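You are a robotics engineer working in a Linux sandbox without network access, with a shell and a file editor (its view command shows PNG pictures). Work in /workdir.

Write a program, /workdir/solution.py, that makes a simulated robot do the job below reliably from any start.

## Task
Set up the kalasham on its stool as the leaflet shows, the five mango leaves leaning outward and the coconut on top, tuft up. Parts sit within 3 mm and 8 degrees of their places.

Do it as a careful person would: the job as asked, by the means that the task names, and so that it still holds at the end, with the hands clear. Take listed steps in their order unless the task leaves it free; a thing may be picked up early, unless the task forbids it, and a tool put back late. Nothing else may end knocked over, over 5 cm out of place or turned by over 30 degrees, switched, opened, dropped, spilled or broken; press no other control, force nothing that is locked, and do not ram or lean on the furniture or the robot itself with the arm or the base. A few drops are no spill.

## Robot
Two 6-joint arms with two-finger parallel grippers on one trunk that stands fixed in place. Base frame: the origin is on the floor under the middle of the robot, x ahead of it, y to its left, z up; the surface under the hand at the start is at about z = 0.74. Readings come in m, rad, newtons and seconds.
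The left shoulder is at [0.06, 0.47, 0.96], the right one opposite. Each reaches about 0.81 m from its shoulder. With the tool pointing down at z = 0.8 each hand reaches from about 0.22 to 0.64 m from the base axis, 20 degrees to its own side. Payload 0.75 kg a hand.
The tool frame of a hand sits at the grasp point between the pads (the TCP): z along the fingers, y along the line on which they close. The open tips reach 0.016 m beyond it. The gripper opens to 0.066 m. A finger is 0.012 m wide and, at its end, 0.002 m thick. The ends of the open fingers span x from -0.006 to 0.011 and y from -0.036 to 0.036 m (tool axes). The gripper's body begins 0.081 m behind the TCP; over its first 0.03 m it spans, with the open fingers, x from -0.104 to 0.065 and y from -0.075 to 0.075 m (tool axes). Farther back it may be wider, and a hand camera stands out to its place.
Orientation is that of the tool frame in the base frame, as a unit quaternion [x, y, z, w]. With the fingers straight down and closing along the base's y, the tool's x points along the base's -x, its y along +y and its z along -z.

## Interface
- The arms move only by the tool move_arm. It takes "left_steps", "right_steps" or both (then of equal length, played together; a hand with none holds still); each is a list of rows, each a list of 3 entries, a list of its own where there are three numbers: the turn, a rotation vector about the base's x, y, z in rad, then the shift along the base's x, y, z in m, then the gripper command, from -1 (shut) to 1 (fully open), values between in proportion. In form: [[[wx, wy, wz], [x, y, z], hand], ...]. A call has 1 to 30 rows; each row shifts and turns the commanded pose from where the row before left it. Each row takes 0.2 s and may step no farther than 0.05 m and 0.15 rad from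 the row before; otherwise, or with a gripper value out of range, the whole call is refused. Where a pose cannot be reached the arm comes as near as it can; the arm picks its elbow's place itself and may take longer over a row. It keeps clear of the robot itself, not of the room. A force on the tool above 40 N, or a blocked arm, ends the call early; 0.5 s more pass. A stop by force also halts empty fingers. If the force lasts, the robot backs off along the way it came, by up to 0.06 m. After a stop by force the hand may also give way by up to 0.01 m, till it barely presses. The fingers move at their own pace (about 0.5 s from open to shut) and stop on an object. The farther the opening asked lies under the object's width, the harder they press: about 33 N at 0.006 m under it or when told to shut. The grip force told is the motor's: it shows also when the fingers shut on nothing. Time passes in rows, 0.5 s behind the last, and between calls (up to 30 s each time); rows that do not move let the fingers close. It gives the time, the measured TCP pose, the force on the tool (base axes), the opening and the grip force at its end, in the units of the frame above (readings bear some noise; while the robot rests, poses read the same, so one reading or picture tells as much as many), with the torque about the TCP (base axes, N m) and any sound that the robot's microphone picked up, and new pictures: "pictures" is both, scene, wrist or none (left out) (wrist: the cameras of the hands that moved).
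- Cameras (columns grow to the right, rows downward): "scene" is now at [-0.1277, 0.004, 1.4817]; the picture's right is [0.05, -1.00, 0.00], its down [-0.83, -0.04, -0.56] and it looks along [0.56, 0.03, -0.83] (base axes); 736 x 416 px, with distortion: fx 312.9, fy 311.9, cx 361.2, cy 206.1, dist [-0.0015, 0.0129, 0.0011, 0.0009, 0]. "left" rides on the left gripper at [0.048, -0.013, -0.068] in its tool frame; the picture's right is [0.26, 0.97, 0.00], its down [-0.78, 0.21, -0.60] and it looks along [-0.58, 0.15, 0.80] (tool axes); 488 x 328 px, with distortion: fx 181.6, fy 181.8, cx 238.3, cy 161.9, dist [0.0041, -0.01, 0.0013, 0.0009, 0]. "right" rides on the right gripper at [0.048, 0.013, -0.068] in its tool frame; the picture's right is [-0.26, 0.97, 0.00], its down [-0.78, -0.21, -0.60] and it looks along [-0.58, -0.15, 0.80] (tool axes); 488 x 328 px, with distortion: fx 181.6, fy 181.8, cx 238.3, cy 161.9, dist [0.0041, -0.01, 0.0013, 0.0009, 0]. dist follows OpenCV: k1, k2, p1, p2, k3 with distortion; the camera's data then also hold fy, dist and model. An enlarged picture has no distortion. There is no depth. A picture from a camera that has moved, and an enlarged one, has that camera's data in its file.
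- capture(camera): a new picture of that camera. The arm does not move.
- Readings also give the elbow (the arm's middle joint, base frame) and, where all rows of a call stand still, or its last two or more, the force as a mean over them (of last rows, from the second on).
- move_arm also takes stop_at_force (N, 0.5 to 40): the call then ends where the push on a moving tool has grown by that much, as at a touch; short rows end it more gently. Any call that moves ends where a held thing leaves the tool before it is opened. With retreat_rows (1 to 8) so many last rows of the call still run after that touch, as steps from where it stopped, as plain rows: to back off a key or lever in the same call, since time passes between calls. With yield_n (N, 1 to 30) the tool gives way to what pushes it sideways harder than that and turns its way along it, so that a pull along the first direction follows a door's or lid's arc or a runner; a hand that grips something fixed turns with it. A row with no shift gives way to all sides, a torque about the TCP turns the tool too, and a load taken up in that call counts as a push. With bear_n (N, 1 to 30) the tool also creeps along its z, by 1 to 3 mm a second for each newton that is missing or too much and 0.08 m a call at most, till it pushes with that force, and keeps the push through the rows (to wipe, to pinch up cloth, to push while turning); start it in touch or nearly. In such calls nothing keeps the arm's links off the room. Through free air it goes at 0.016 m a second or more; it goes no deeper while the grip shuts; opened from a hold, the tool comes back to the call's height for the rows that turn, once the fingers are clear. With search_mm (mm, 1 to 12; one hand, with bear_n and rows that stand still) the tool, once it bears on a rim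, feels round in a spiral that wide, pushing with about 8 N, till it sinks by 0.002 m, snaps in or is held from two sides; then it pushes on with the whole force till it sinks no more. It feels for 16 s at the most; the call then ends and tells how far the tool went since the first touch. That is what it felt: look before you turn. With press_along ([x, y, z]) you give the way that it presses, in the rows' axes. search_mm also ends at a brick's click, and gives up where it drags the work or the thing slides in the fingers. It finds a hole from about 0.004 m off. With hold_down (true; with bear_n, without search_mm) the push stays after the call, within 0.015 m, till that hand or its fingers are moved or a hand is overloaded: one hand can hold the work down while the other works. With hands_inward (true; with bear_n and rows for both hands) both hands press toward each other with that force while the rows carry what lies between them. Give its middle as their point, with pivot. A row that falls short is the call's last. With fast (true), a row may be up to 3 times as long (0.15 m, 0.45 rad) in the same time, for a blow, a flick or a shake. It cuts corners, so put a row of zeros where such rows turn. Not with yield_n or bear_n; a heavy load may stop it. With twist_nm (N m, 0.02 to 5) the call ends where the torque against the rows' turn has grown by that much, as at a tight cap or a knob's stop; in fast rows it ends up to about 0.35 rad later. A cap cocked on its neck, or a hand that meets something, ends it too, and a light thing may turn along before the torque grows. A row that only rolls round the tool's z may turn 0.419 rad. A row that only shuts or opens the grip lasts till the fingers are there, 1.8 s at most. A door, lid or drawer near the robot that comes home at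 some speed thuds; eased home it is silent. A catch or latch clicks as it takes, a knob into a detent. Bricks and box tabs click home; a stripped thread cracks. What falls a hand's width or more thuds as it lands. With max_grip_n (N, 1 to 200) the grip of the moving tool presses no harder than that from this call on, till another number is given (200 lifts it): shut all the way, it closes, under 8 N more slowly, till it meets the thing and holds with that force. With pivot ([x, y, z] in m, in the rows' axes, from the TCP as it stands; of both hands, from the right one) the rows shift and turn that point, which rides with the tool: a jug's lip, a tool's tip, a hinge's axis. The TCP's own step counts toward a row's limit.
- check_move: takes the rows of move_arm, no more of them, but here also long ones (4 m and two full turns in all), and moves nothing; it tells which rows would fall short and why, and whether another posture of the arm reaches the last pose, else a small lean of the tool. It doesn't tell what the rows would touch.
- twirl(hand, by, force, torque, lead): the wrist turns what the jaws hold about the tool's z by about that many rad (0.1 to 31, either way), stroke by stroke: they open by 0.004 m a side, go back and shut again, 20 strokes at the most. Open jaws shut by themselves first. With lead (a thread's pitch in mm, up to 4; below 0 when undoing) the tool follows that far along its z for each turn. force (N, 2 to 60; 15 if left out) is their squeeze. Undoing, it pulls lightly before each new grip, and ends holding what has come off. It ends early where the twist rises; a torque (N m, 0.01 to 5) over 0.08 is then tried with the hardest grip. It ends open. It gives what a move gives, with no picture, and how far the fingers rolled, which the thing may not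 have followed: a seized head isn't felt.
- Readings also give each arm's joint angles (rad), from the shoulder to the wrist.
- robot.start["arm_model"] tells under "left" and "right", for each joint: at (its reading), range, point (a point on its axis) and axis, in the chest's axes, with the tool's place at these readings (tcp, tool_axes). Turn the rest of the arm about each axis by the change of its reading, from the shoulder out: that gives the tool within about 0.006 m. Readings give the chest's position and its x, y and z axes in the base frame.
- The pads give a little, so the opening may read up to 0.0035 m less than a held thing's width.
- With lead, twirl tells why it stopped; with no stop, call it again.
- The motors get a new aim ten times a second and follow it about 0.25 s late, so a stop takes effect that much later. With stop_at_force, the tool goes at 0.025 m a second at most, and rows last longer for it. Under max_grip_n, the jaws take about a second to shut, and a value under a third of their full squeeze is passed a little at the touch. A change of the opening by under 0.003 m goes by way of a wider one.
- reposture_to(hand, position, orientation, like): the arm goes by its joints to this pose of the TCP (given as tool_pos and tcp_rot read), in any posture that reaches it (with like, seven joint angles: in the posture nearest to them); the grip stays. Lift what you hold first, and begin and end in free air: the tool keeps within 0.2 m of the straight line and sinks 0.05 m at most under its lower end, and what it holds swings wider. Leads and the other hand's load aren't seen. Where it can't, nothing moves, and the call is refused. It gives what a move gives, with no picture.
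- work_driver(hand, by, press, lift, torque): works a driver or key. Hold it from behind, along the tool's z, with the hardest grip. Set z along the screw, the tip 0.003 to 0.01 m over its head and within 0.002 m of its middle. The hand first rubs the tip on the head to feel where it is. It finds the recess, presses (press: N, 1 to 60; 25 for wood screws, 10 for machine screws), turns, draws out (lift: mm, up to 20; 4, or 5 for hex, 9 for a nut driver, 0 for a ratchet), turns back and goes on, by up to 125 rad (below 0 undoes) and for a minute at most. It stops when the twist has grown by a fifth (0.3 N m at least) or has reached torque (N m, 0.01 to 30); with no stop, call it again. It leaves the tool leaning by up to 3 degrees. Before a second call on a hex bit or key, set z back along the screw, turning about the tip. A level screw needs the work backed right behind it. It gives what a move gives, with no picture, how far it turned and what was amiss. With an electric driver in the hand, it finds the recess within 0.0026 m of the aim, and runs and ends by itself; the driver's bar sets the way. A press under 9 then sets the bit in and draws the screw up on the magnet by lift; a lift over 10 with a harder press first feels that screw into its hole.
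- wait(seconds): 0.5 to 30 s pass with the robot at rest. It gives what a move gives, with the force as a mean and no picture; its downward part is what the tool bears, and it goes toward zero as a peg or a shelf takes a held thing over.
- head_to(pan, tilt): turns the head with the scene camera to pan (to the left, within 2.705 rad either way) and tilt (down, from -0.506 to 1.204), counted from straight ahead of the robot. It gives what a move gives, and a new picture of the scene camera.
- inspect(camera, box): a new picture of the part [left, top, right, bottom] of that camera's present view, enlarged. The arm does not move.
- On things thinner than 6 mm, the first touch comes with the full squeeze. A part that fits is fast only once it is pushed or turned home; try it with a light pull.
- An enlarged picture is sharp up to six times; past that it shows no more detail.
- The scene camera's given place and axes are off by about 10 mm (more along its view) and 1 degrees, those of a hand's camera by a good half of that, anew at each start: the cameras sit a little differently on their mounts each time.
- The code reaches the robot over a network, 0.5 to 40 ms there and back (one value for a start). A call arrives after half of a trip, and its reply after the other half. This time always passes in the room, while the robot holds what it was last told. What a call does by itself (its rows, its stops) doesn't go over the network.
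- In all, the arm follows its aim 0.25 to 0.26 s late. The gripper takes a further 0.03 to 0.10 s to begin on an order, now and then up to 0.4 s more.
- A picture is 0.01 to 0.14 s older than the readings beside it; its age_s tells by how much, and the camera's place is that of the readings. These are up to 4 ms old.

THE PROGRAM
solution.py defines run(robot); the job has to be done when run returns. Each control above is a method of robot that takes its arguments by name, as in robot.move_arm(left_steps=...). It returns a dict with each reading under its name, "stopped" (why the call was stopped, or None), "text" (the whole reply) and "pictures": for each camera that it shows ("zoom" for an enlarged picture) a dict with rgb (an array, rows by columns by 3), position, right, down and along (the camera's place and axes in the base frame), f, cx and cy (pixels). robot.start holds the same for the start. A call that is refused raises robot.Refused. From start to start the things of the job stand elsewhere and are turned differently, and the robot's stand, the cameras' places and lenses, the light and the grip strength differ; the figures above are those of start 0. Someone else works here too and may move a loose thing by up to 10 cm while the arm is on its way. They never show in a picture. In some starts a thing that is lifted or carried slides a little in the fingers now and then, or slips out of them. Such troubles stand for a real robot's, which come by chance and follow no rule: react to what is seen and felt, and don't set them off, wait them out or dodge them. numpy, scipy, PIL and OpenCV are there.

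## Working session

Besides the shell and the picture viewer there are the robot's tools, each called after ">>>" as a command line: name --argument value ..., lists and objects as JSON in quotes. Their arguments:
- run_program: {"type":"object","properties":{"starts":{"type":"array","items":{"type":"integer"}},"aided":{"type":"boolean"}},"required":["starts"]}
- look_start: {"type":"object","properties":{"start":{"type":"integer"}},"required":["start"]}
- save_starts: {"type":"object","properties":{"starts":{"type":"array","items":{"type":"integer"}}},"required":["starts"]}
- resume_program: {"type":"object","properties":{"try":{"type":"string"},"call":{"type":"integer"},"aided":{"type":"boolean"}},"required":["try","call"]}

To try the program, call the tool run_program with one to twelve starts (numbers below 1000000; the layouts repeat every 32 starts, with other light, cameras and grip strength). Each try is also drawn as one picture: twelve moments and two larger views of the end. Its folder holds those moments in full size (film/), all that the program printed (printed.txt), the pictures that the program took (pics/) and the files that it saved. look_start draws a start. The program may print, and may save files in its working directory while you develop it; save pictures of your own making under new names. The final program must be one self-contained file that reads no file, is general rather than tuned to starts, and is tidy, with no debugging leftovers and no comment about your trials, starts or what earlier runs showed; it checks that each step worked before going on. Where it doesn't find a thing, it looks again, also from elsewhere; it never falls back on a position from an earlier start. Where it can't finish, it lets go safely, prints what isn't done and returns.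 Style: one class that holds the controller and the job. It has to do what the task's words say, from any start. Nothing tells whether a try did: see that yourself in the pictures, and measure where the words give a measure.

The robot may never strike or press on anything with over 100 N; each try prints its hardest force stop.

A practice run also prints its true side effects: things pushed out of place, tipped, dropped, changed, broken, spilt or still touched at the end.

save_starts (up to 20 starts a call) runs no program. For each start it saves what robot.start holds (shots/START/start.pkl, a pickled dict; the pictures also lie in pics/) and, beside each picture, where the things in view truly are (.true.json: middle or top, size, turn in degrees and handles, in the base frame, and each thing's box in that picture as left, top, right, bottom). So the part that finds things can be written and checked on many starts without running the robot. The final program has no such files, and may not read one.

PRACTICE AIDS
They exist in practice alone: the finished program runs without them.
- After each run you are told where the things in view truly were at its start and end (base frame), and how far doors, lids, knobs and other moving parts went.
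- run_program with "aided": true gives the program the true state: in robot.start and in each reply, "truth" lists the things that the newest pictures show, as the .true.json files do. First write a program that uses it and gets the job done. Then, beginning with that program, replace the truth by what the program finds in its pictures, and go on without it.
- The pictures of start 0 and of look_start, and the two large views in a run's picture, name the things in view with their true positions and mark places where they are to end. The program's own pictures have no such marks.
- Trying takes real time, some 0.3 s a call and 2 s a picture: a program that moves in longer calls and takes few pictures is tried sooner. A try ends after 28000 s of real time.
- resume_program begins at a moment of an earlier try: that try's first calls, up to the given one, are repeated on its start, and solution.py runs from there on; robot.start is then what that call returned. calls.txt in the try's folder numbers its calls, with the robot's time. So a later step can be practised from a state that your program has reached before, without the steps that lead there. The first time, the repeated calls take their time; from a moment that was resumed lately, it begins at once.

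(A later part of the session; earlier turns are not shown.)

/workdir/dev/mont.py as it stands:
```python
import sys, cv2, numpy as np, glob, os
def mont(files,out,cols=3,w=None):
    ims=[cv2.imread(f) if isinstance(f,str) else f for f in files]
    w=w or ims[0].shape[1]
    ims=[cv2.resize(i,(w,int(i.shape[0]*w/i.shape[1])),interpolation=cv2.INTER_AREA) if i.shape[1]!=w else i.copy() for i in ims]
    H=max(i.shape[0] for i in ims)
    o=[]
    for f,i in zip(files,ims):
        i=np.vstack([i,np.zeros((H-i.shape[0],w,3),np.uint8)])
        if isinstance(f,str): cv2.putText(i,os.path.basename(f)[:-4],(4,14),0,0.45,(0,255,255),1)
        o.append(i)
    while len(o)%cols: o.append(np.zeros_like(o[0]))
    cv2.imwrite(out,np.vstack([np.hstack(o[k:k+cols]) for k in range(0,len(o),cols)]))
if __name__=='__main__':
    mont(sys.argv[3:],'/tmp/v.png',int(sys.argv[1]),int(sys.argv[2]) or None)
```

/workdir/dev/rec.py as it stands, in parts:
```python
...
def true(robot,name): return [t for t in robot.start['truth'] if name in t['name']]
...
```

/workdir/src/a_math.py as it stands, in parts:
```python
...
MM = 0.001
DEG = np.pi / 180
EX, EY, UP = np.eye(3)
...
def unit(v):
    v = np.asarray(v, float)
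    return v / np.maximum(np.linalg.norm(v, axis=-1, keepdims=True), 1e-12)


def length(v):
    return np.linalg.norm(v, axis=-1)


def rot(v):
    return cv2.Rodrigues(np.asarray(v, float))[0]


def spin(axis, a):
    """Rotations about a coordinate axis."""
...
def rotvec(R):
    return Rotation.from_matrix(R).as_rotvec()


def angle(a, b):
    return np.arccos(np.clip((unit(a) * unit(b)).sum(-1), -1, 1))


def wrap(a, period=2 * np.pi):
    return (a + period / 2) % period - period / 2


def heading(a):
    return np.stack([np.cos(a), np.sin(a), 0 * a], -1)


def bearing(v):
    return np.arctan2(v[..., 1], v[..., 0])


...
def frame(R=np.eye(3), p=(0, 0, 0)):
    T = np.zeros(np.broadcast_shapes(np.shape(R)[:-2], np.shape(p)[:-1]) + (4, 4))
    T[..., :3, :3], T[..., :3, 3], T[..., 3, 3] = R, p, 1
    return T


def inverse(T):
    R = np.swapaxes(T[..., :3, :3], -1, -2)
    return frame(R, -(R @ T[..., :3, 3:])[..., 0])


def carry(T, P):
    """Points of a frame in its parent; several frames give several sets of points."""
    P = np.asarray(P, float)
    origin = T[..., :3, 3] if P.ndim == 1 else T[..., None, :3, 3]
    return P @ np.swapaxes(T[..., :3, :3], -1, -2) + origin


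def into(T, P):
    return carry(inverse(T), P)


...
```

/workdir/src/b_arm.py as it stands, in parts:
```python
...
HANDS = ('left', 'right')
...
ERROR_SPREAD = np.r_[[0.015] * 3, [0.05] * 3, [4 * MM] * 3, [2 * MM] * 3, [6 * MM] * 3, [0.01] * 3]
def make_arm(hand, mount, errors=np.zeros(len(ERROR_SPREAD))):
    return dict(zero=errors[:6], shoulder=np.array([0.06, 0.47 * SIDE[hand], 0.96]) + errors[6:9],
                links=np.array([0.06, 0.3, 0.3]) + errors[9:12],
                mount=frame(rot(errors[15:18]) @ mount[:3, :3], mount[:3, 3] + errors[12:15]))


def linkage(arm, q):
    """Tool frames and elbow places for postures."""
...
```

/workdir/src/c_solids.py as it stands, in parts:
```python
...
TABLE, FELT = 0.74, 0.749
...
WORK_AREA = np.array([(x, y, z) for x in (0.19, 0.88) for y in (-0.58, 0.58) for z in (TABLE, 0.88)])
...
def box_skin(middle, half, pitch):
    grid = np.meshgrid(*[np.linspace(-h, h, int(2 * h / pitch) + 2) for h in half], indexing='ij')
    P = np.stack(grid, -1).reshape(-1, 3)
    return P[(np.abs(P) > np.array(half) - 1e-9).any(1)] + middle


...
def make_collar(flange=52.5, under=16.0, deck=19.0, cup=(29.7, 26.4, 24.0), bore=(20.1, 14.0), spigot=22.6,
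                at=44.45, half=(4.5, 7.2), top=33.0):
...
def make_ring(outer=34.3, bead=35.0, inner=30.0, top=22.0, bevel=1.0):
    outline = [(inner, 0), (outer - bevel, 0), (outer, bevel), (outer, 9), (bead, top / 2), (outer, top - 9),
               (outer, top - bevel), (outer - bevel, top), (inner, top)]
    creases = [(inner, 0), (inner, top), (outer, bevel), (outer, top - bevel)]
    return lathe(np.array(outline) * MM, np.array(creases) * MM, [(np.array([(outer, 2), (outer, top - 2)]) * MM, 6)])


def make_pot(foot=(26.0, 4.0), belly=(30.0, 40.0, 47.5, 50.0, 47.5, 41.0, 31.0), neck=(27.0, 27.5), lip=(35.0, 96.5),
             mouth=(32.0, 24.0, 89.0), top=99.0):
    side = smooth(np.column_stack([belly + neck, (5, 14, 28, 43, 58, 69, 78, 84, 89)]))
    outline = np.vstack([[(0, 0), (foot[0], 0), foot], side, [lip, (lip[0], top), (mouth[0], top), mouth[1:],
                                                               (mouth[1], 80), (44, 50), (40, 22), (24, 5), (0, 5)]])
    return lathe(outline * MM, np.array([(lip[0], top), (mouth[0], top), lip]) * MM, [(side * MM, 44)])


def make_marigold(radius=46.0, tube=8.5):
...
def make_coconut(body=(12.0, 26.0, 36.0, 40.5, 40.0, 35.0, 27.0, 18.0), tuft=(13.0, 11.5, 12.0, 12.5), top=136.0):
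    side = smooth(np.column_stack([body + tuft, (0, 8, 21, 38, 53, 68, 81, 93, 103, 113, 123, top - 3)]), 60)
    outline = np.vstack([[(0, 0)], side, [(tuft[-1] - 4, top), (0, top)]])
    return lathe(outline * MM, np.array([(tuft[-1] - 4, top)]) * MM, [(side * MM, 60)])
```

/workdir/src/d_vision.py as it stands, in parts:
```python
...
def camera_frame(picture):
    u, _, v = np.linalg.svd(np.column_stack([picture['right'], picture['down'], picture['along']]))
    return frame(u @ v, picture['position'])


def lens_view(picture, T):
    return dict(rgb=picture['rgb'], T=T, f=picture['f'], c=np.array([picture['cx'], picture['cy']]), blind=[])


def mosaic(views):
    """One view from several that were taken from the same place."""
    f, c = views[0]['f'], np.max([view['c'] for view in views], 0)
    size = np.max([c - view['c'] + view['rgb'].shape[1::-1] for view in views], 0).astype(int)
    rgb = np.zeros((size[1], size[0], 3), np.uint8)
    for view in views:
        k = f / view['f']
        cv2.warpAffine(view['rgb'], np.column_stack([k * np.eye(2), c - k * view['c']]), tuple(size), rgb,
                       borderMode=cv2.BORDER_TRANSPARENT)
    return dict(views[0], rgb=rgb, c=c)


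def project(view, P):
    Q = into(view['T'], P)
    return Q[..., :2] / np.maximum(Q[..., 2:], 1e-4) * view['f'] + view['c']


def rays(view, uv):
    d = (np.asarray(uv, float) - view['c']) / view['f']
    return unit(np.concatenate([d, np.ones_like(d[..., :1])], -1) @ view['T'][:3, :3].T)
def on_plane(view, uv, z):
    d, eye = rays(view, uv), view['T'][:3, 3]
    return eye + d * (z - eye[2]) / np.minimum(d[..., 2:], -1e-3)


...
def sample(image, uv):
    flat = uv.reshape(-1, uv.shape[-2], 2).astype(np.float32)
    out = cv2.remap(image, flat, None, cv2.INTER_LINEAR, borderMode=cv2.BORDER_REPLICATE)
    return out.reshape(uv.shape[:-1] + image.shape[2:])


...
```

View /tmp/v.png

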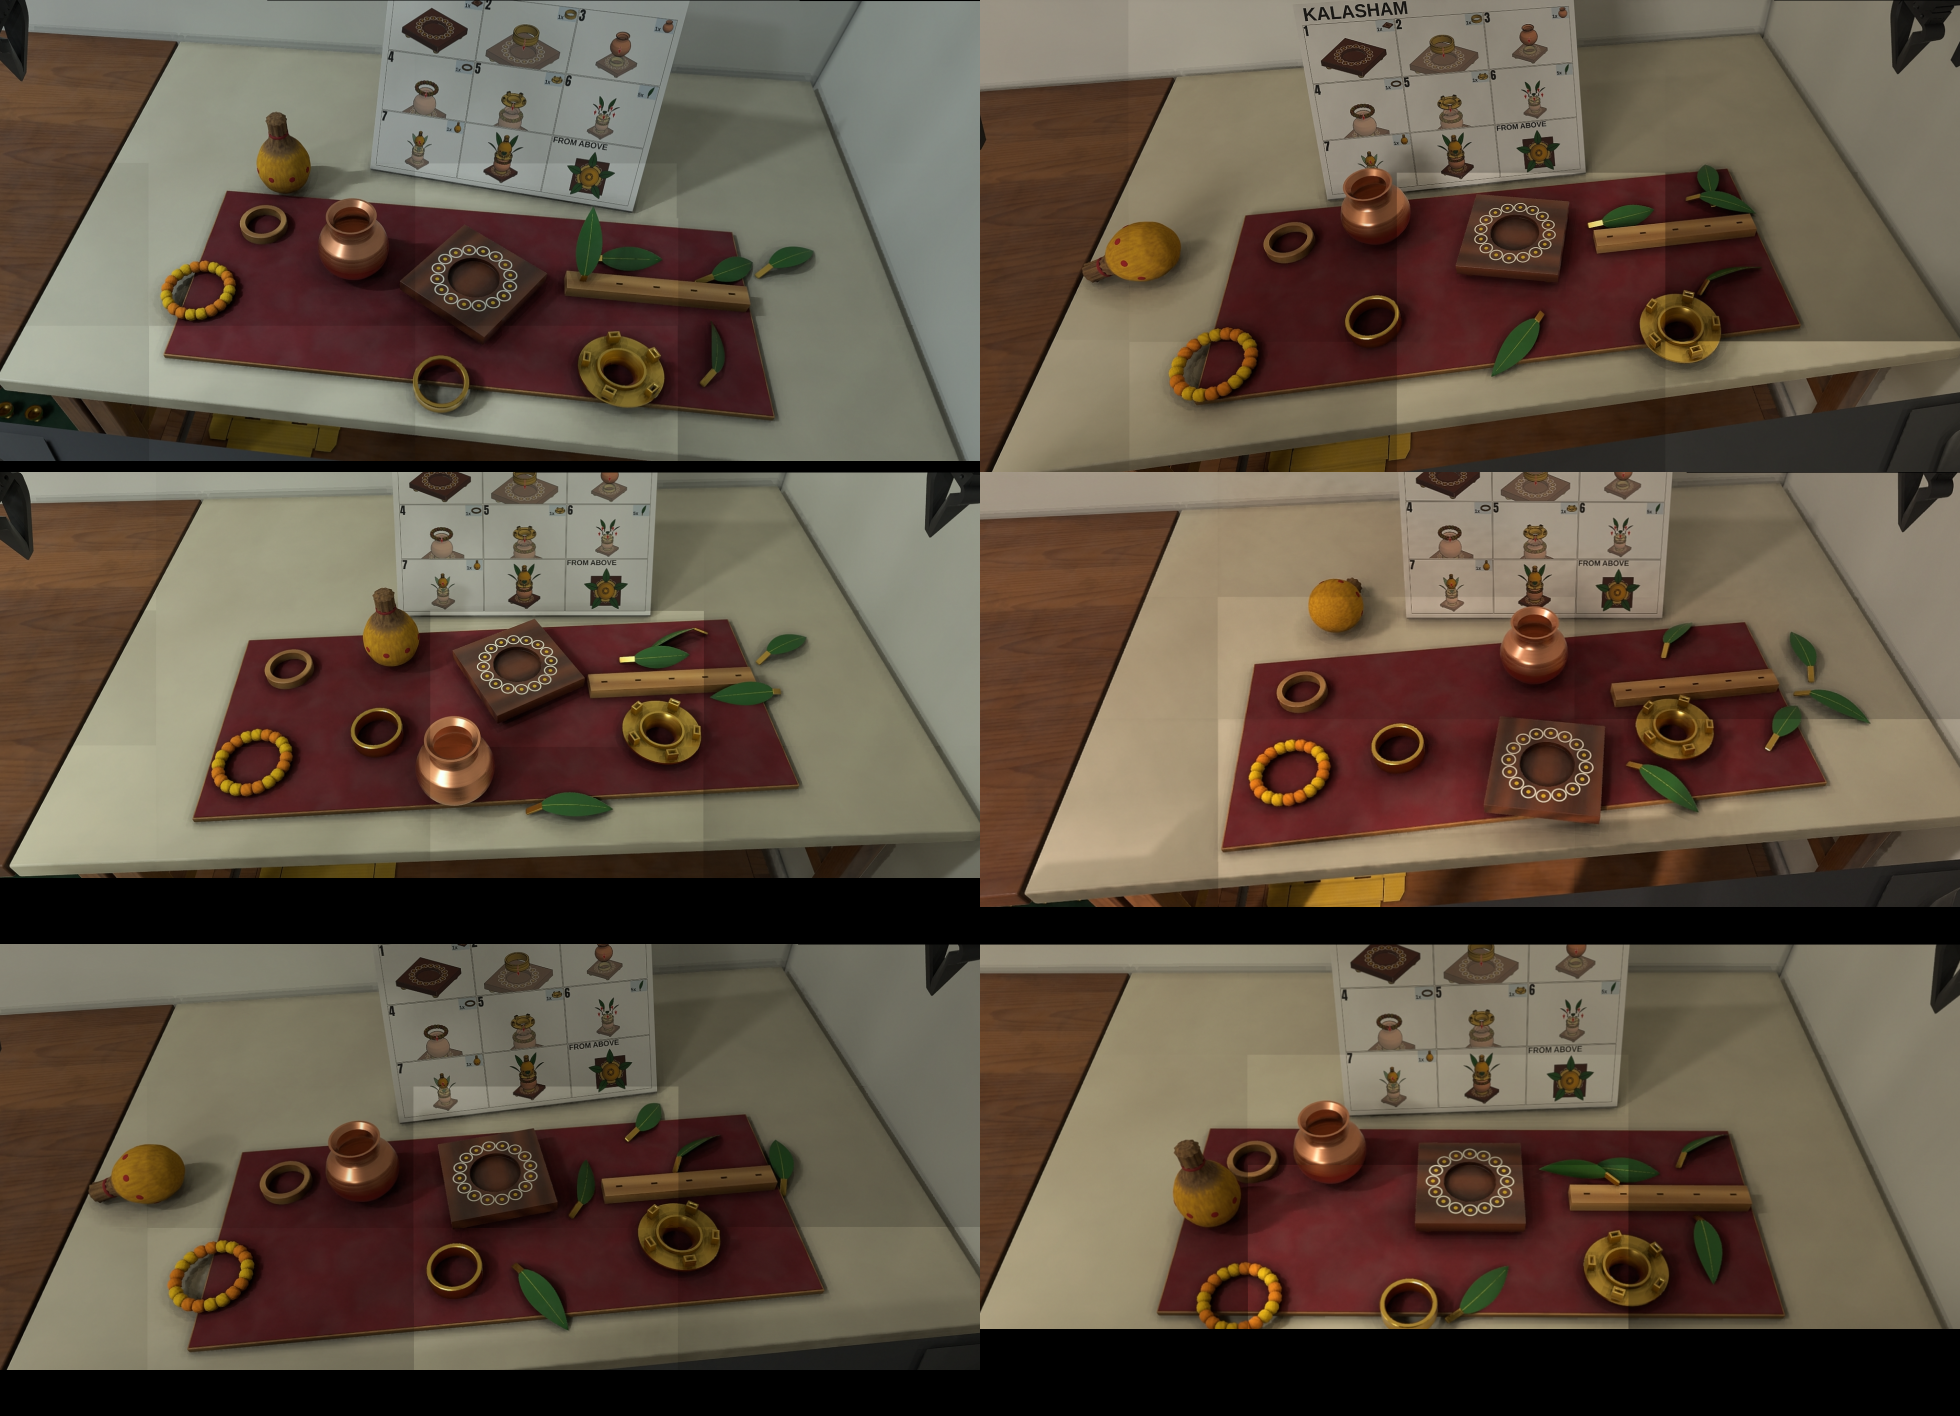

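```bash
cd /workdir && python3 - <<'E'
s=open('/workdir/src/d_vision.py').read()
a=s.index('def mosaic('); b=s.index('def project(')
s=s[:a]+'''def mosaic(views):
    """One view from several that were taken from the same place, their exposures matched where they overlap."""
    f, c = views[0]['f'], np.max([view['c'] for view in views], 0)
    size = tuple(np.max([c - view['c'] + view['rgb'].shape[1::-1] for view in views], 0).astype(int))
    whole, filled = np.zeros((size[1], size[0], 3), np.float32), np.zeros(size[::-1], bool)
    for view in views:
        k = f / view['f']
        place = np.column_stack([k * np.eye(2), c - k * view['c']])
        tile = cv2.warpAffine(view['rgb'], place, size, flags=cv2.INTER_CUBIC, borderMode=cv2.BORDER_REPLICATE)
        covers = cv2.warpAffine(np.ones(view['rgb'].shape[:2], np.float32), place, size) > 0.99
        both = covers & filled
        gain = whole[both].sum(0) / (tile[both].sum(0) + 1) if both.sum() > 500 else 1.0
        whole[covers & ~filled] = tile[covers & ~filled] * gain
        filled |= covers
    whole *= 150 / np.percentile(whole[::4, ::4, 1], 80)
    return dict(views[0], rgb=np.clip(whole, 0, 255).astype(np.uint8), c=c)


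'''+s[b:]
open('/workdir/src/d_vision.py','w').write(s)
E
cat > src/e_dots.py <<'E'
# ---------------------------------------------------------------- the stool's dots, and calibration on them

STOOL_TOP = FELT + 30 * MM
DOT_CIRCLE = 50.5 * MM


def stool_dots(T):
    """The sixteen painted dots, for a frame in the middle of the stool's top."""
    return carry(T, DOT_CIRCLE * heading(np.arange(16) * np.pi / 8))


def yellow_dots(view, size):
    """Pixels of small yellow blobs on dark ground; size is about a dot's radius in pixels."""
    rgb = view['rgb'].astype(np.float32)
    light = cv2.GaussianBlur(rgb[..., 1], (0, 0), 0.7)
    count, labels, boxes, _ = cv2.connectedComponentsWithStats(
        (light > 1.06 * cv2.GaussianBlur(light, (0, 0), 1.1 * size) + 1).astype(np.uint8), connectivity=4)
    found = []
    for i in range(1, count):
        x, y, w, h, area = boxes[i]
        if not 0.3 * size ** 2 < area < 12 * size ** 2 or area < 0.45 * w * h or max(w, h) > 3.5 * min(w, h):
            continue
        mine = labels[y:y + h, x:x + w] == i
        r, g, b = rgb[y:y + h, x:x + w][mine].mean(0)
        if b < 0.68 * g and g > 0.5 * r:
            weights = light[y:y + h, x:x + w][mine]
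            found.append(np.average(np.argwhere(mine)[:, ::-1] + [x, y], 0, weights - weights.min() + 2))
    return np.reshape(found, (-1, 2))


def dot_size(view, middle):
    return 2.8 * MM * view['f'] / length(view['T'][:3, 3] - middle)


def guess_stool(view):
    """The stool's frame but for turns by whole dots, or None."""
    P = on_plane(view, yellow_dots(view, dot_size(view, WORK_AREA.mean(0))), STOOL_TOP)
    pairs = cKDTree(P).query_pairs(1.6 * DOT_CIRCLE, output_type='ndarray')
    if not len(pairs):
        return None
    a, b = P[np.vstack([pairs, pairs[:, ::-1]]).T]
    middles = (a + b) / 2 + np.cross(unit(b - a), UP) * np.sqrt(DOT_CIRCLE ** 2 - length(b - a)[:, None] ** 2 / 4)
    d = P - middles[:, None]
    votes = (np.exp(-((length(d) - DOT_CIRCLE) / (3 * MM)) ** 2 + 16j * bearing(d))).sum(1)
    best = np.abs(votes).argmax()
    return frame(spin(2, np.angle(votes[best]) / 16), middles[best]) if abs(votes[best]) > 5.5 else None


def match_dots(view, stool, leeway):
    """The numbers and pixels of the stool's dots in a view that may be off by so many metres, or None."""
    P = stool_dots(stool)
    size = dot_size(view, stool[:3, 3])
    seen, uv = yellow_dots(view, size), project(view, P)
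    if len(seen) < 8:
        return None
    shifts = (seen[:, None] - uv).reshape(-1, 2)
    shifts = np.vstack([[0, 0], shifts[length(shifts) < leeway / (2.8 * MM) * size]])
    tree = cKDTree(seen)
    misses = np.minimum(tree.query(uv + shifts[:, None])[0], 2.5 * size).sum(1)
    flat = np.column_stack([into(stool, P)[:, :2], np.ones(16)])
    for shift in shifts[np.argsort(misses)[:6]]:
        at = uv + shift
        for limit in (2.4 * size, 1.5 * size, 0.7 * size, 1.5):
            off, nearest = tree.query(at)
            good = off < limit
            H = cv2.findHomography(flat[good, :2], seen[nearest[good]])[0] if good.sum() >= 8 else None
            if H is None:
                break
            at = flat @ H[:2].T / (flat @ H[2:].T)
        else:
            if np.median(off[good]) < 0.5:
                return np.flatnonzero(good), seen[nearest[good]]
    return None


def calibrated(sightings, mounts, head, stool):
    """Arms, head camera and stool frame that best explain views of the dots, and the misfit of each view."""
    count = len(ERROR_SPREAD)
    spread = np.r_[ERROR_SPREAD, ERROR_SPREAD, [12 * MM] * 3, [1.2 * DEG] * 3, 0.1, 0.1, 0.3]

    def unpack(u):
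        x = u * spread
        arms = {hand: make_arm(hand, mounts[hand], x[i * count:(i + 1) * count]) for i, hand in enumerate(HANDS)}
        return (arms, frame(rot(x[-6:-3]) @ head[:3, :3], head[:3, 3] + x[-9:-6]),
                frame(spin(2, x[-1]) @ stool[:3, :3], stool[:3, 3] + np.r_[x[-3:-1], 0]))

    def misfits(u):
        arms, eye, middle = unpack(u)
        P = stool_dots(middle)
        for view, numbers, uv in sightings:
            arm = arms.get(view['camera'])
            T = eye if arm is None else linkage(arm, view['q'])[0] @ arm['mount']
            yield project(dict(view, T=T), P[numbers]) - uv

    def residuals(u):
        # A whole picture may be shifted a little by an arm that is still creeping.
        return np.concatenate([(off - 0.85 * off.mean(0)).ravel() / 0.2 for off in misfits(u)] + [u])

    u = least_squares(residuals, np.zeros(len(spread)), loss='soft_l1', f_scale=3, max_nfev=25).x
    return (*unpack(u), np.array([length(off).mean() for off in misfits(u)]))


E
cat >> dev/tools.py <<'E'

def load_log(folder):
    "[(name,kw,reply)] with pictures read back from pics/"
    out=[]; f=open(folder+'/log.pkl','rb')
    while True:
        try: out.append(pickle.load(f))
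        except Exception: break
    return out
def with_rgb(folder,n,r):
    r=dict(r); r['pictures']={c:dict(p,rgb=cv2.imread(f'{folder}/pics/{n:03d}_{c}.png')[...,::-1].copy()) for c,p in r['pictures'].items()}; return r
def survey_of(folder):
    L=load_log(folder); Z=[]
    for n,(name,kw,r) in enumerate(L):
        if name=='inspect' and kw['camera']=='scene':
            p=with_rgb(folder,n,r)['pictures']['zoom']; Z.append(dict(lens_view(p,camera_frame(p)),camera='scene'))
        elif Z: break
    tiles=[z for z in Z if abs(z['f']/Z[0]['f']-1)<0.02]
    return mosaic(tiles),Z[len(tiles)],L[0][2].get('truth')
def tr(truth,name): return [t for t in truth if name in t['name']]
E
cat > dev/f1.py <<'E'
from tools import *
out={}
for f in sorted(glob.glob('runs/009*')):
    v,z,t=survey_of(f); t0=time.time()
    S=guess_stool(v); m=match_dots(z,S,0.01)
    mounts={h:np.eye(4) for h in HANDS}
    arms,head,S2,mis=calibrated([(z,*m)],mounts,v['T'],S)
    st=tr(t,'stool')[0]
    print(f[-2:],len(m[0]),mis,(S2[:3,3]-st['centre'])*1000,wrap(bearing(S2[:3,0])/DEG-st['yaw'],22.5).round(1),(head-v['T'])[:3,3]*1000,rotvec(head[:3,:3]@v['T'][:3,:3].T)/DEG,'%.1f'%(time.time()-t0))
    # express in the true frame
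    k=np.round((st['yaw']*DEG-bearing(S2[:3,0]))/(22.5*DEG)); S2=S2@frame(spin(2,k*22.5*DEG))
    St=frame(spin(2,st['yaw']*DEG),np.r_[st['centre'][:2],STOOL_TOP]); v['T']=St@inverse(S2)@head
    out[int(f[-2:])]=(v,t)
pickle.dump(out,open('dev/surv.pkl','wb'))
ims=[]
for n in (32,33,34,35,38,41):
    v,t=out[n]; b=tr(t,'board')[0]; B=frame(spin(2,b['yaw']*DEG+np.pi/2),b['centre'])
    g=np.stack(np.meshgrid(np.arange(450,-450,-1)*MM,np.arange(200,-200,-1)*MM),-1)
    W=carry(B,np.dstack([g[...,1],g[...,0],0*g[...,0]]).reshape(-1,3)); W[:,2]=0.749 if n<35 else 0.767
    uv=project(v,W).reshape(g.shape).astype(np.float32); im=cv2.remap(v['rgb'][...,::-1].copy(),uv,None,cv2.INTER_CUBIC)
    for x in range(50,900,100): im[::4,x]=(255,255,0)
    for y in range(0,400,100): im[y,::4]=(255,255,0)
    ims.append(im); print(b)
mont([ims[i] for i in (0,3,1,4,2,5)],'/tmp/v.png',2)
E
python3 dev/f1.py
```

```text
[ WARN:0@0.676] global loadsave.cpp:275 findDecoder imread_('runs/009_start32/pics/003_zoom.png'): can't open/read file: check file path/integrity
Traceback (most recent call last):
  File "/workdir/dev/f1.py", line 4, in <module>
    v,z,t=survey_of(f); t0=time.time()
          ~~~~~~~~~^^^
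  File "/workdir/dev/tools.py", line 65, in survey_of
    p=with_rgb(folder,n,r)['pictures']['zoom']; Z.append(dict(lens_view(p,camera_frame(p)),camera='scene'))
      ~~~~~~~~^^^^^^^^^^^^
  File "/workdir/dev/tools.py", line 60, in with_rgb
    r=dict(r); r['pictures']={c:dict(p,rgb=cv2.imread(f'{folder}/pics/{n:03d}_{c}.png')[...,::-1].copy()) for c,p in r['pictures'].items()}; return r
                                           ~~~~~~~~~~~~~~~~~~~~~~~~~~~~~~~~~~~~~~~~~~~~^^^^^^^^^^
TypeError: 'NoneType' object is not subscriptable
```

View /tmp/v.png

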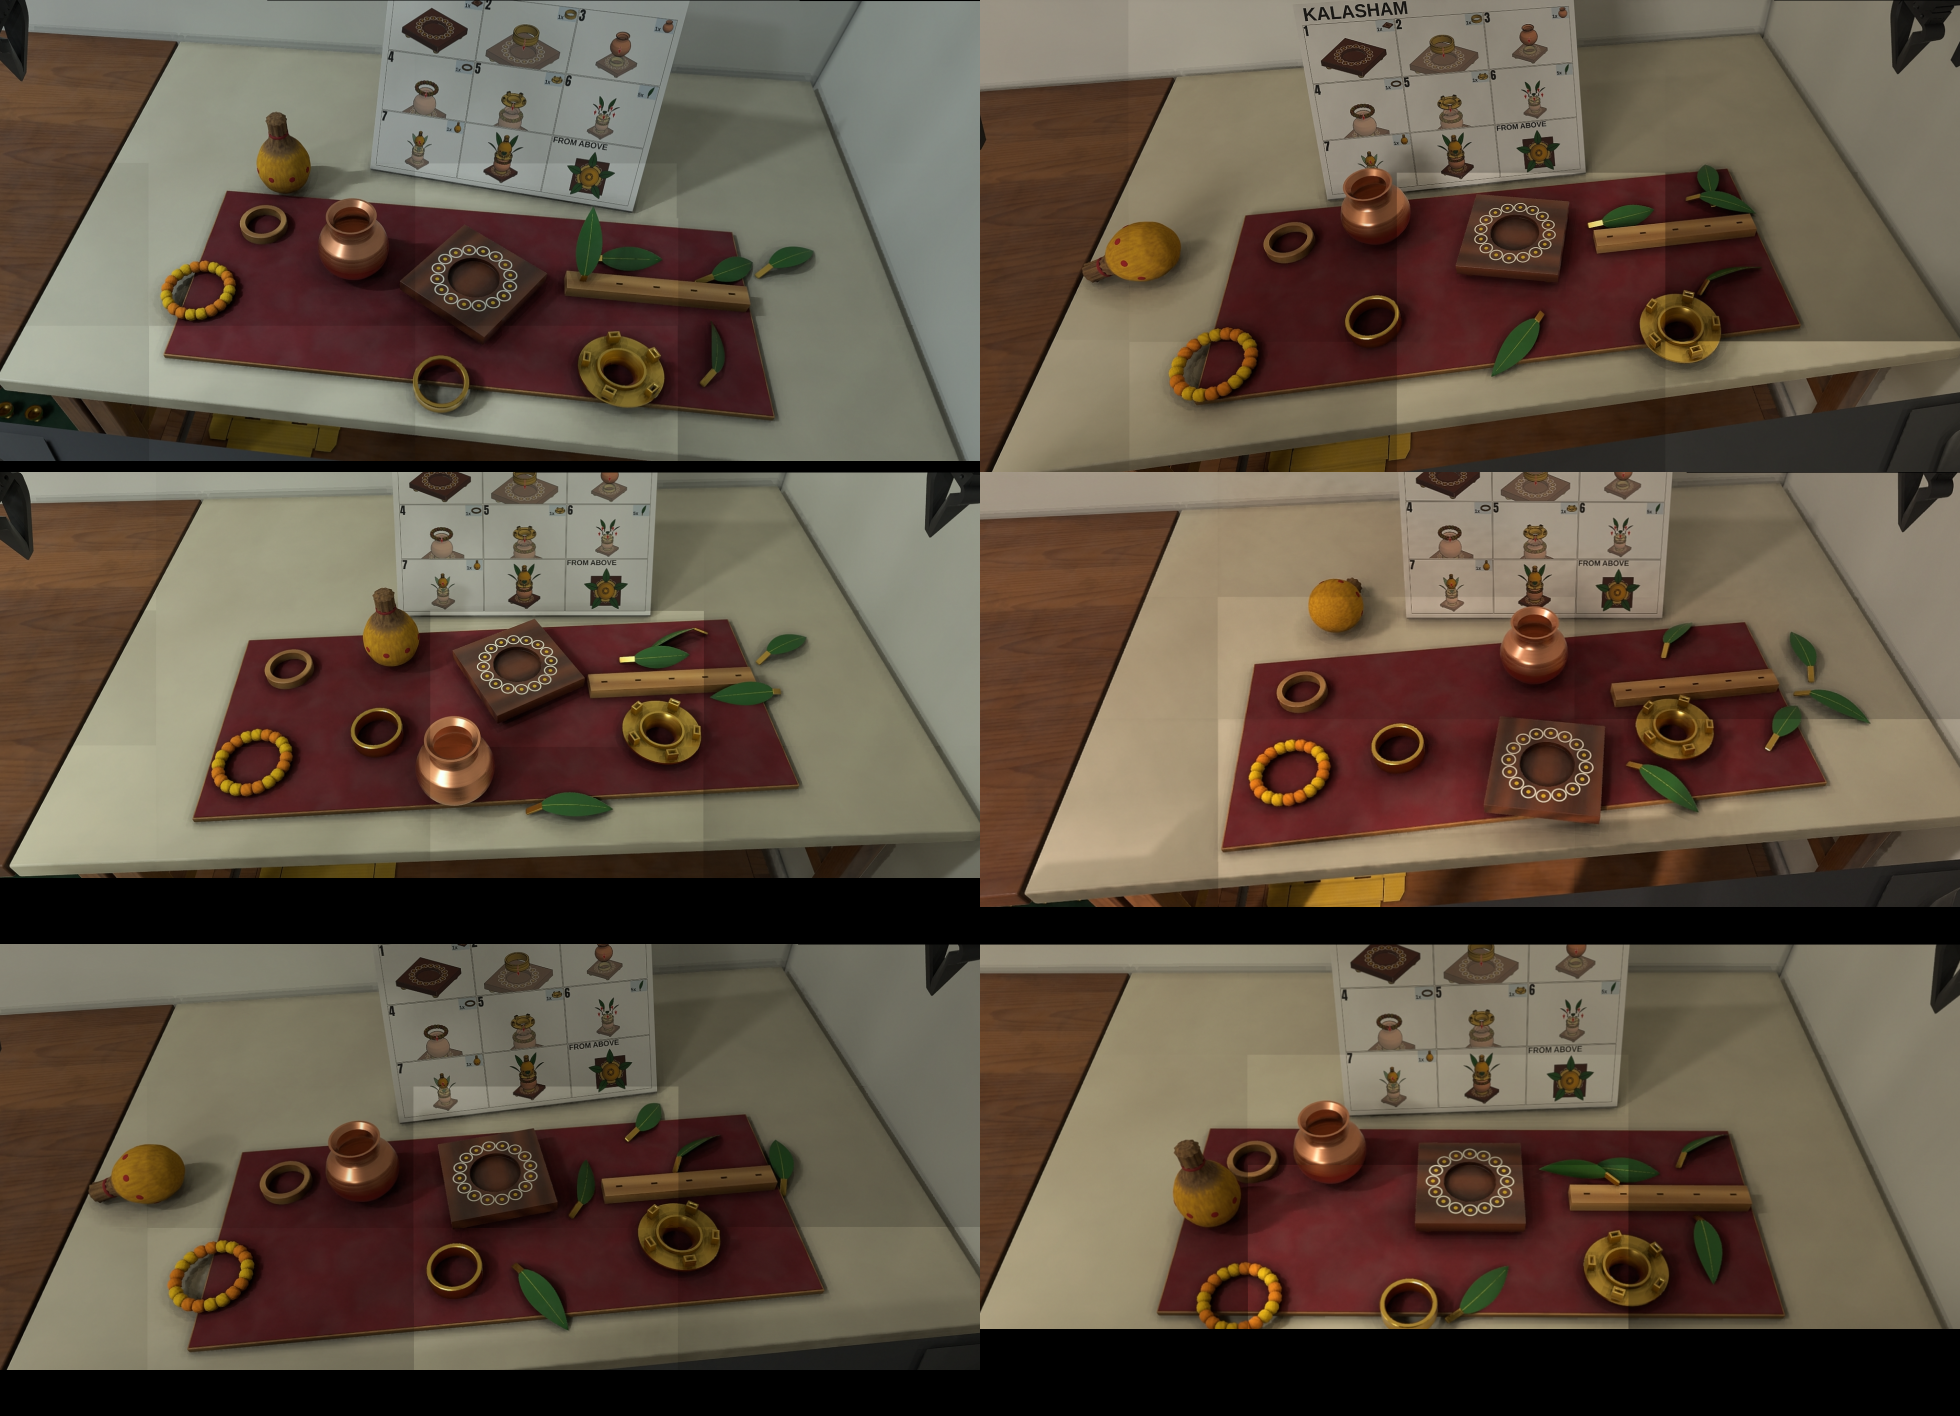

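```bash
cd /workdir && ls runs/009_start32/pics | tr '\n' ' '; cat runs/009_start32/calls.txt | tr '\n' ';'; ls runs/009_start32; python3 - <<'E'
import sys; sys.path.insert(0,'dev')
from tools import *
print([(n,kw.get('box')) for n,kw,r in load_log('runs/009_start32')])
E
```

```text
000_left.json 000_left.png 000_right.json 000_right.png 000_scene.json 000_scene.png 004_zoom.json 004_zoom.png 005_zoom.json 005_zoom.png 006_zoom.json 006_zoom.png 007_zoom.json 007_zoom.png 008_zoom.json 008_zoom.png 009_zoom.json 009_zoom.png 010_zoom.json 010_zoom.png 011_zoom.json 011_zoom.png 012_zoom.json 012_zoom.png 013_zoom.json 013_zoom.png 014_zoom.json 014_zoom.png 015_zoom.json 015_zoom.png 016_zoom.json 016_zoom.png 1 3.0 s move_arm;2 5.3 s move_arm;3 5.3 s inspect;4 5.3 s inspect;5 5.3 s inspect;6 5.4 s inspect;7 5.4 s inspect;8 5.4 s inspect;9 5.5 s inspect;10 5.5 s inspect;11 5.5 s inspect;12 5.5 s inspect;13 5.5 s inspect;14 5.6 s inspect;15 5.7 s inspect;calls.txt
film
film.png
log.pkl
pics
printed.txt
solution.py
survey.pkl
survey.png
[('start', None), ('move_arm', None), ('move_arm', None), ('inspect', [119, 45, 303, 149]), ('inspect', [119, 123, 303, 227]), ('inspect', [119, 201, 303, 305]), ('inspect', [247, 45, 431, 149]), ('inspect', [247, 123, 431, 227]), ('inspect', [247, 201, 431, 305]), ('inspect', [375, 45, 559, 149]), ('inspect', [375, 123, 559, 227]), ('inspect', [375, 201, 559, 305]), ('inspect', [503, 45, 687, 149]), ('inspect', [503, 123, 687, 227]), ('inspect', [503, 201, 687, 305]), ('inspect', [338, 137, 461, 207])]
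```

```bash
cd /workdir && python3 - <<'E'
s=open('/workdir/dev/tools.py').read()
a=s.index('def load_log'); 
s=s[:a]+'''def load_log(folder):
    "[(name,kw,reply)]; pictures hold their file name"
    out=[]; f=open(folder+'/log.pkl','rb'); names=sorted(glob.glob(folder+'/pics/*_zoom.png'),key=lambda x:int(os.path.basename(x).split('_')[0]))
    while True:
        try: out.append(pickle.load(f))
        except Exception: break
    Z=[r['pictures']['zoom'] for n,kw,r in out if n=='inspect']
    for p,name in zip(Z[::-1],names[::-1]): p['file']=name
    for c,p in out[0][2]['pictures'].items(): p['file']=f'{folder}/pics/000_{c}.png'
    return out
def with_rgb(r):
    r=dict(r); r['pictures']={c:dict(p,rgb=cv2.imread(p['file'])[...,::-1].copy()) for c,p in r['pictures'].items()}; return r
def survey_of(folder):
    L=load_log(folder); Z=[]
    for n,(name,kw,r) in enumerate(L):
        if name=='inspect' and kw['camera']=='scene':
            p=with_rgb(r)['pictures']['zoom']; Z.append(dict(lens_view(p,camera_frame(p)),camera='scene'))
        elif Z: break
    tiles=[z for z in Z if abs(z['f']/Z[0]['f']-1)<0.02]
    return mosaic(tiles),Z[len(tiles)],L[0][2].get('truth')
def tr(truth,name): return [t for t in truth if name in t['name']]
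'''
open('/workdir/dev/tools.py','w').write(s)
s=open('/workdir/dev/f1.py').read()
s=s.replace("for n in (32,33,34,35,38,41):","for n in (32,33,34,35,38,41):").replace("; print(b)","")
open('/workdir/dev/f1.py','w').write(s+"print(b)\n")
E
python3 dev/f1.py
```

```text
32 16 [0.089] [ 3.639 -4.078 15.   ] -0.4 [-0.464 -0.08  13.208] [ 0.691 -1.095 -0.01 ] 0.3
33 16 [0.095] [ 4.096 -9.576 15.   ] -1.0 [-0.458  0.137  4.023] [-0.84  -1.295  0.012] 0.6
34 16 [0.091] [ 3.854 -9.705 15.   ] -0.9 [-0.093 -0.006  0.681] [ 0.068 -0.255 -0.001] 0.3
35 16 [0.074] [ 7.175 -1.307 15.   ] -0.2 [ 0.043  0.094 -0.243] [-0.532  0.16   0.008] 0.3
36 16 [0.086] [-0.596  4.424 15.   ] 1.2 [-0.039 -0.072 -3.872] [ 0.412 -0.282 -0.007] 0.3
37 16 [0.089] [ 6.554  5.289 15.   ] 0.8 [-0.053  0.027  7.899] [-0.133  0.131  0.003] 0.3
38 16 [0.092] [-2.526 11.386 15.   ] 0.1 [ 0.164  0.088 -9.023] [-0.598  0.252  0.008] 0.3
39 16 [0.098] [-6.653 -8.061 15.   ] -0.6 [  0.473   0.064 -18.637] [-0.449  0.849  0.004] 0.4
40 16 [0.078] [-6.016  2.878 15.   ] -0.5 [ 0.014  0.033 -2.761] [-0.193 -0.06   0.003] 0.2
41 16 [0.089] [  6.887 -17.949  15.   ] -0.1 [-0.014  0.083  5.862] [-0.435  0.199  0.008] 0.2
42 16 [0.09] [18.248  5.5   15.   ] 0.4 [ 0.295 -0.029  8.755] [ 0.212  1.222 -0.003] 0.2
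43 16 [0.067] [ 6.308 -7.167 15.   ] -0.5 [-0.152  0.188  9.626] [-0.976 -0.008  0.018] 0.3
{'name': 'red felt board', 'centre': [0.5, -0.06, 0.753], 'size': [0.78, 0.32, 0.026], 'yaw': -91.0, 'tilt': 0, 'foot_top_z': [0.74, 0.766]}
```

View /tmp/v.png

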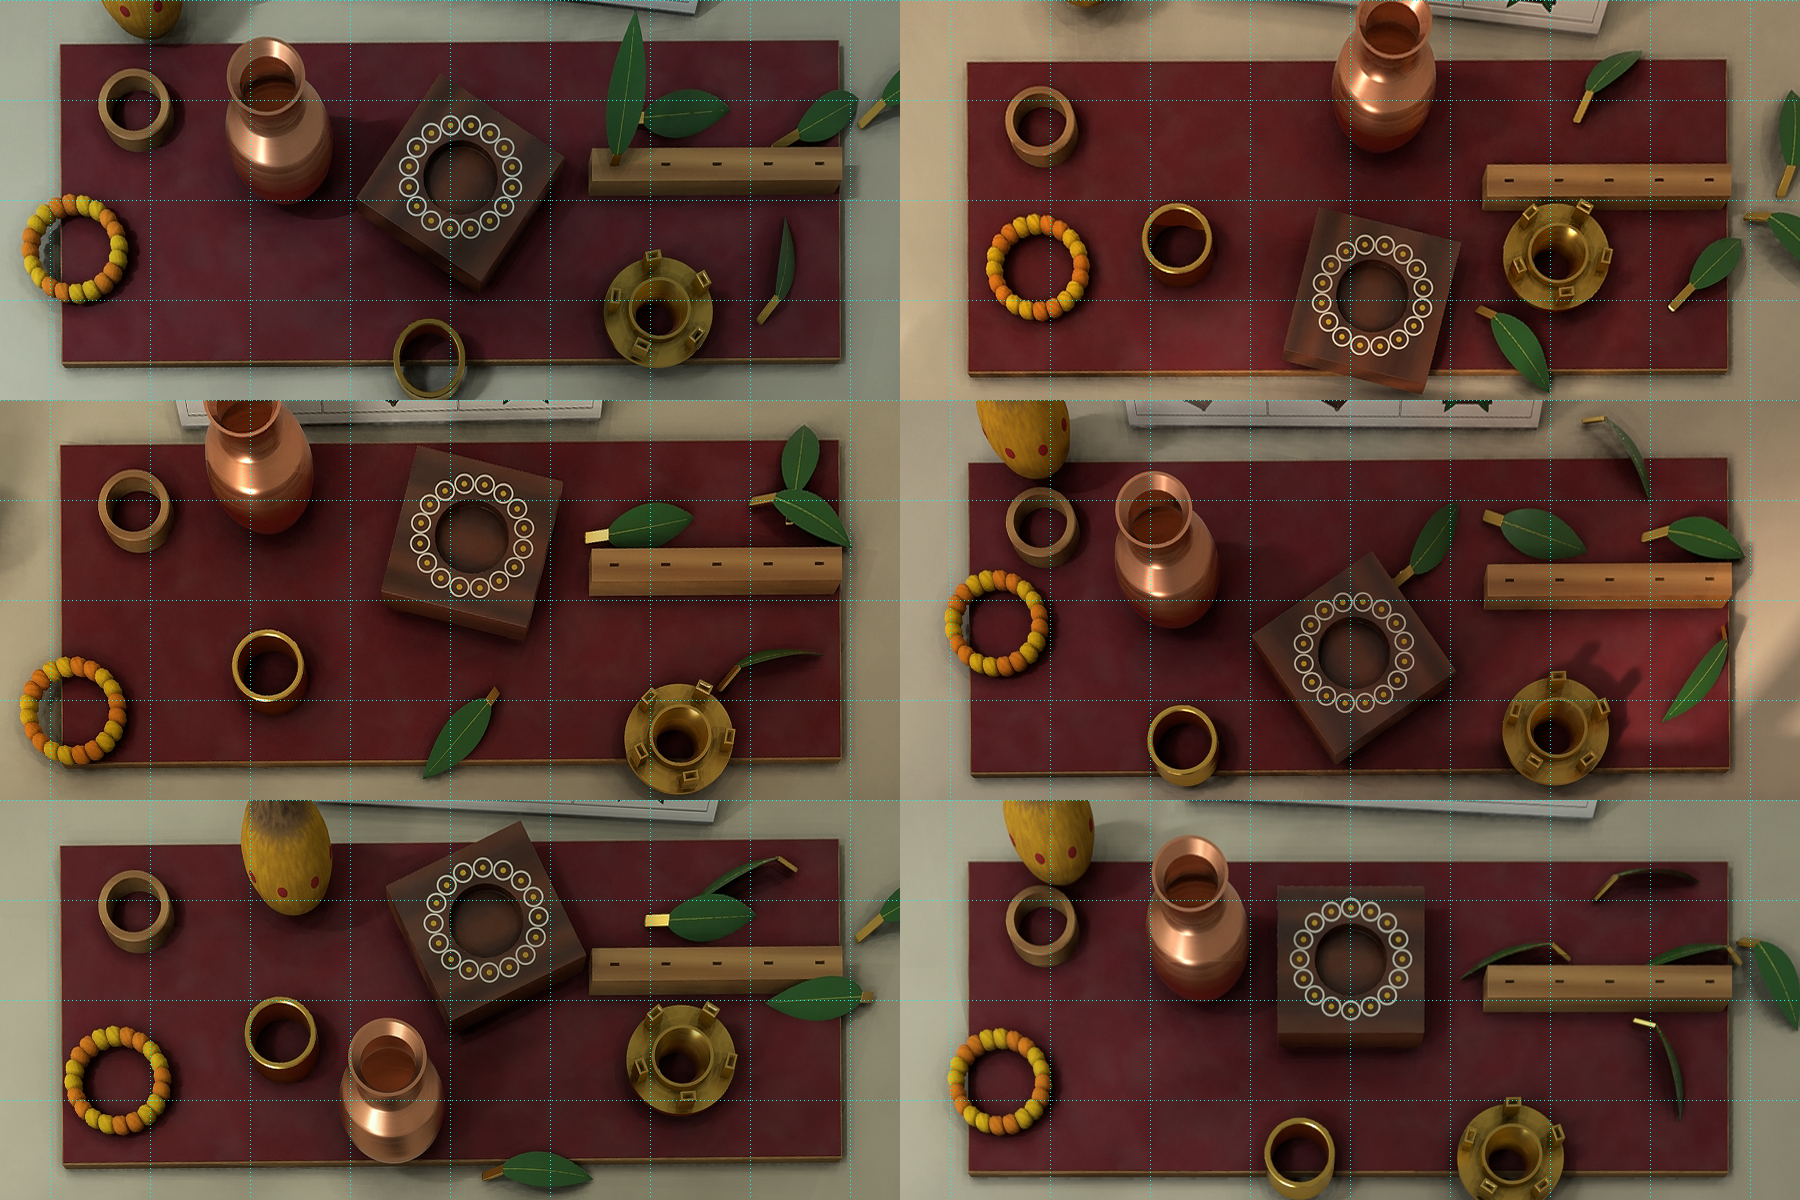

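```bash
cd /workdir && cat > dev/f2.py <<'E'
from tools import *
import json
out=pickle.load(open('dev/surv.pkl','rb')); ims=[]
for n in (33,36,40):
    v,t=out[n]; J=json.load(open(glob.glob(f'shots/{n%32}/pics/000_scene.true.json')[0])); J=J if isinstance(J,list) else J['things']
    L=[x for x in J if 'leaflet' in x['name']][0]; print(L)
    for lean in (27,):
        B=frame(spin(2,L['yaw']*DEG+np.pi/2),np.r_[L['centre'][:2],TABLE])@frame(spin(1,lean*DEG),(-0.0965,0,0))
        g=np.stack(np.meshgrid(np.arange(250,-250,-1)*MM,np.arange(320,-30,-1)*MM),-1)
        uv=project(v,carry(B,np.dstack([0*g[...,0],g[...,0],g[...,1]]).reshape(-1,3))).reshape(g.shape).astype(np.float32)
        im=cv2.remap(v['rgb'][...,::-1].copy(),uv,None,cv2.INTER_CUBIC)
        for x in range(50,500,100): im[::4,x]=(255,255,0)
        for y in range(20,350,100): im[y,::4]=(255,255,0)
        ims.append(im)
mont(ims,'/tmp/v.png',3)
# colours
shapes=dict(pot=make_pot(),collar=make_collar(),marigold=make_marigold(),coconut=make_coconut(),ring=make_ring())
stats={}
for n,(v,t) in out.items():
    rgb=v['rgb'].astype(np.float32); b=tr(t,'board')[0]
    ring=np.array(b['centre'])+np.array([(-.18,y,-.013) for y in np.linspace(-.4,.4,40)]+[(x,y,-.013) for x in np.linspace(-.15,.3,20) for y in(-.45,.45)])
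    w=np.median(sample(rgb,project(v,ring)[None])[0],0); hsv=cv2.cvtColor(rgb/w*np.float32(0.7),cv2.COLOR_RGB2HSV)
    stats.setdefault('white',[]).append(w[None])
    for k,sh in shapes.items():
        x=tr(t,'pot ring' if k=='ring' else 'kalasham pot' if k=='pot' else k)[0]
        if x['tilt']>3: continue
        P=sh['skin']-sh['middle']+x['centre']; stats.setdefault(k,[]).append(sample(hsv,project(v,P)[None])[0])
    B=frame(spin(2,b['yaw']*DEG+np.pi/2),np.r_[b['centre'][:2],0])
    stats.setdefault('rack',[]).append(sample(hsv,project(v,carry(B,box_skin(np.array([.02,-.26,.76]),(.012,.12,.005),.005)))[None])[0])
    px=hsv.reshape(-1,3)[::7]; stats.setdefault('green',[]).append(px[(px[:,0]>70)&(px[:,0]<170)&(px[:,1]>.25)&(px[:,2]>.08)])
    px=sample(hsv,project(v,carry(B,box_skin(np.array([0,.2,.749]),(.15,.18,.0001),.01)))[None])[0]; px[:,0]=wrap(px[:,0],360); stats.setdefault('felt',[]).append(px[px[:,0]<8])
for k,a in stats.items():
    print(k,np.percentile(np.vstack(a),[10,25,50,75,90],axis=0).T.round(2).tolist(), 'median hue range',np.round(np.ptp([np.median(x[:,0]) for x in a]),1))
E
python3 dev/f2.py
```

```text
Traceback (most recent call last):
  File "/workdir/dev/f2.py", line 6, in <module>
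    L=[x for x in J if 'leaflet' in x['name']][0]; print(L)
      ~~~~~~~~~~~~~~~~~~~~~~~~~~~~~~~~~~~~~~~~^^^
IndexError: list index out of range
```

```bash
cd /workdir && grep -l leaflet shots/*/pics/*.true.json | tr '\n' ' ' | sed 's/shots.//g; s/pics.000_//g; s/.true.json//g'; python3 - <<'E'
s=open('/workdir/dev/f2.py').read()
s=s.replace("for n in (33,36,40):","for n in range(32,44):").replace("    L=[x for x in J if 'leaflet' in x['name']][0]; print(L)","""    J=sum([(lambda j:j if isinstance(j,list) else j['things'])(json.load(open(f))) for f in glob.glob(f'shots/{n%32}/pics/*.true.json')],[])+t
    L=[x for x in J if 'leaflet' in x['name']]
    if not L or len(ims)==3: continue
    L=L[0]; print(L)""")
open('/workdir/dev/f2.py','w').write(s)
E
python3 dev/f2.py
```

```text
13/left 13/right 13/scene 15/left 15/right 15/scene 28/left 28/right 28/scene 29/left 29/right 29/scene 30/left 30/right 30/scene 4/left 4/right 4/scene 6/left 6/right 6/scene {'name': 'kalasham leaflet', 'centre': [0.761, -0.057, 0.873], 'size': [0.42, 0.193, 0.265], 'yaw': -86.0, 'tilt': 0, 'foot_top_z': [0.74, 1.005], 'box': [330, 14, 477, 120]}
{'name': 'kalasham leaflet', 'centre': [0.743, -0.047, 0.873], 'size': [0.42, 0.193, 0.265], 'yaw': -91.0, 'tilt': 0, 'foot_top_z': [0.74, 1.005], 'box': [324, 54, 454, 150]}
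white [[135.02, 135.29, 138.79, 141.86, 145.24], [123.61, 126.93, 130.58, 132.62, 133.8], [96.57, 98.28, 106.13, 108.26, 109.53]] median hue range 13.8
pot [[9.26, 14.63, 16.88, 18.37, 20.62], [0.38, 0.45, 0.58, 0.75, 0.84], [0.3, 0.36, 0.46, 0.64, 0.8]] median hue range 1.5
collar [[31.85, 38.27, 41.54, 43.11, 44.27], [0.57, 0.63, 0.69, 0.88, 0.96], [0.25, 0.34, 0.46, 0.57, 0.63]] median hue range 1.6
marigold [[25.57, 30.06, 41.77, 48.42, 300.01], [0.55, 0.73, 0.83, 0.88, 0.94], [0.19, 0.38, 0.67, 0.9, 1.0]] median hue range 12.1
coconut [[26.32, 30.0, 38.41, 40.81, 43.59], [0.37, 0.47, 0.75, 0.82, 0.87], [0.28, 0.38, 0.5, 0.68, 0.85]] median hue range 4.7
rack [[27.19, 28.24, 29.52, 30.86, 31.82], [0.45, 0.46, 0.49, 0.53, 0.63], [0.36, 0.52, 0.59, 0.66, 0.7]] median hue range 2.7
green [[111.3, 125.48, 142.77, 156.63, 161.2], [0.36, 0.4, 0.44, 0.48, 0.51], [0.17, 0.21, 0.27, 0.36, 0.4]] median hue range 40.1
felt [[-15.26, -13.06, -11.28, -9.49, -7.07], [0.54, 0.56, 0.59, 0.62, 0.67], [0.23, 0.32, 0.38, 0.42, 0.44]] median hue range 5.2
ring [[9.84, 13.78, 30.58, 42.79, 45.19], [0.52, 0.59, 0.76, 0.93, 0.96], [0.17, 0.24, 0.35, 0.68, 0.76]] median hue range 25.5
```

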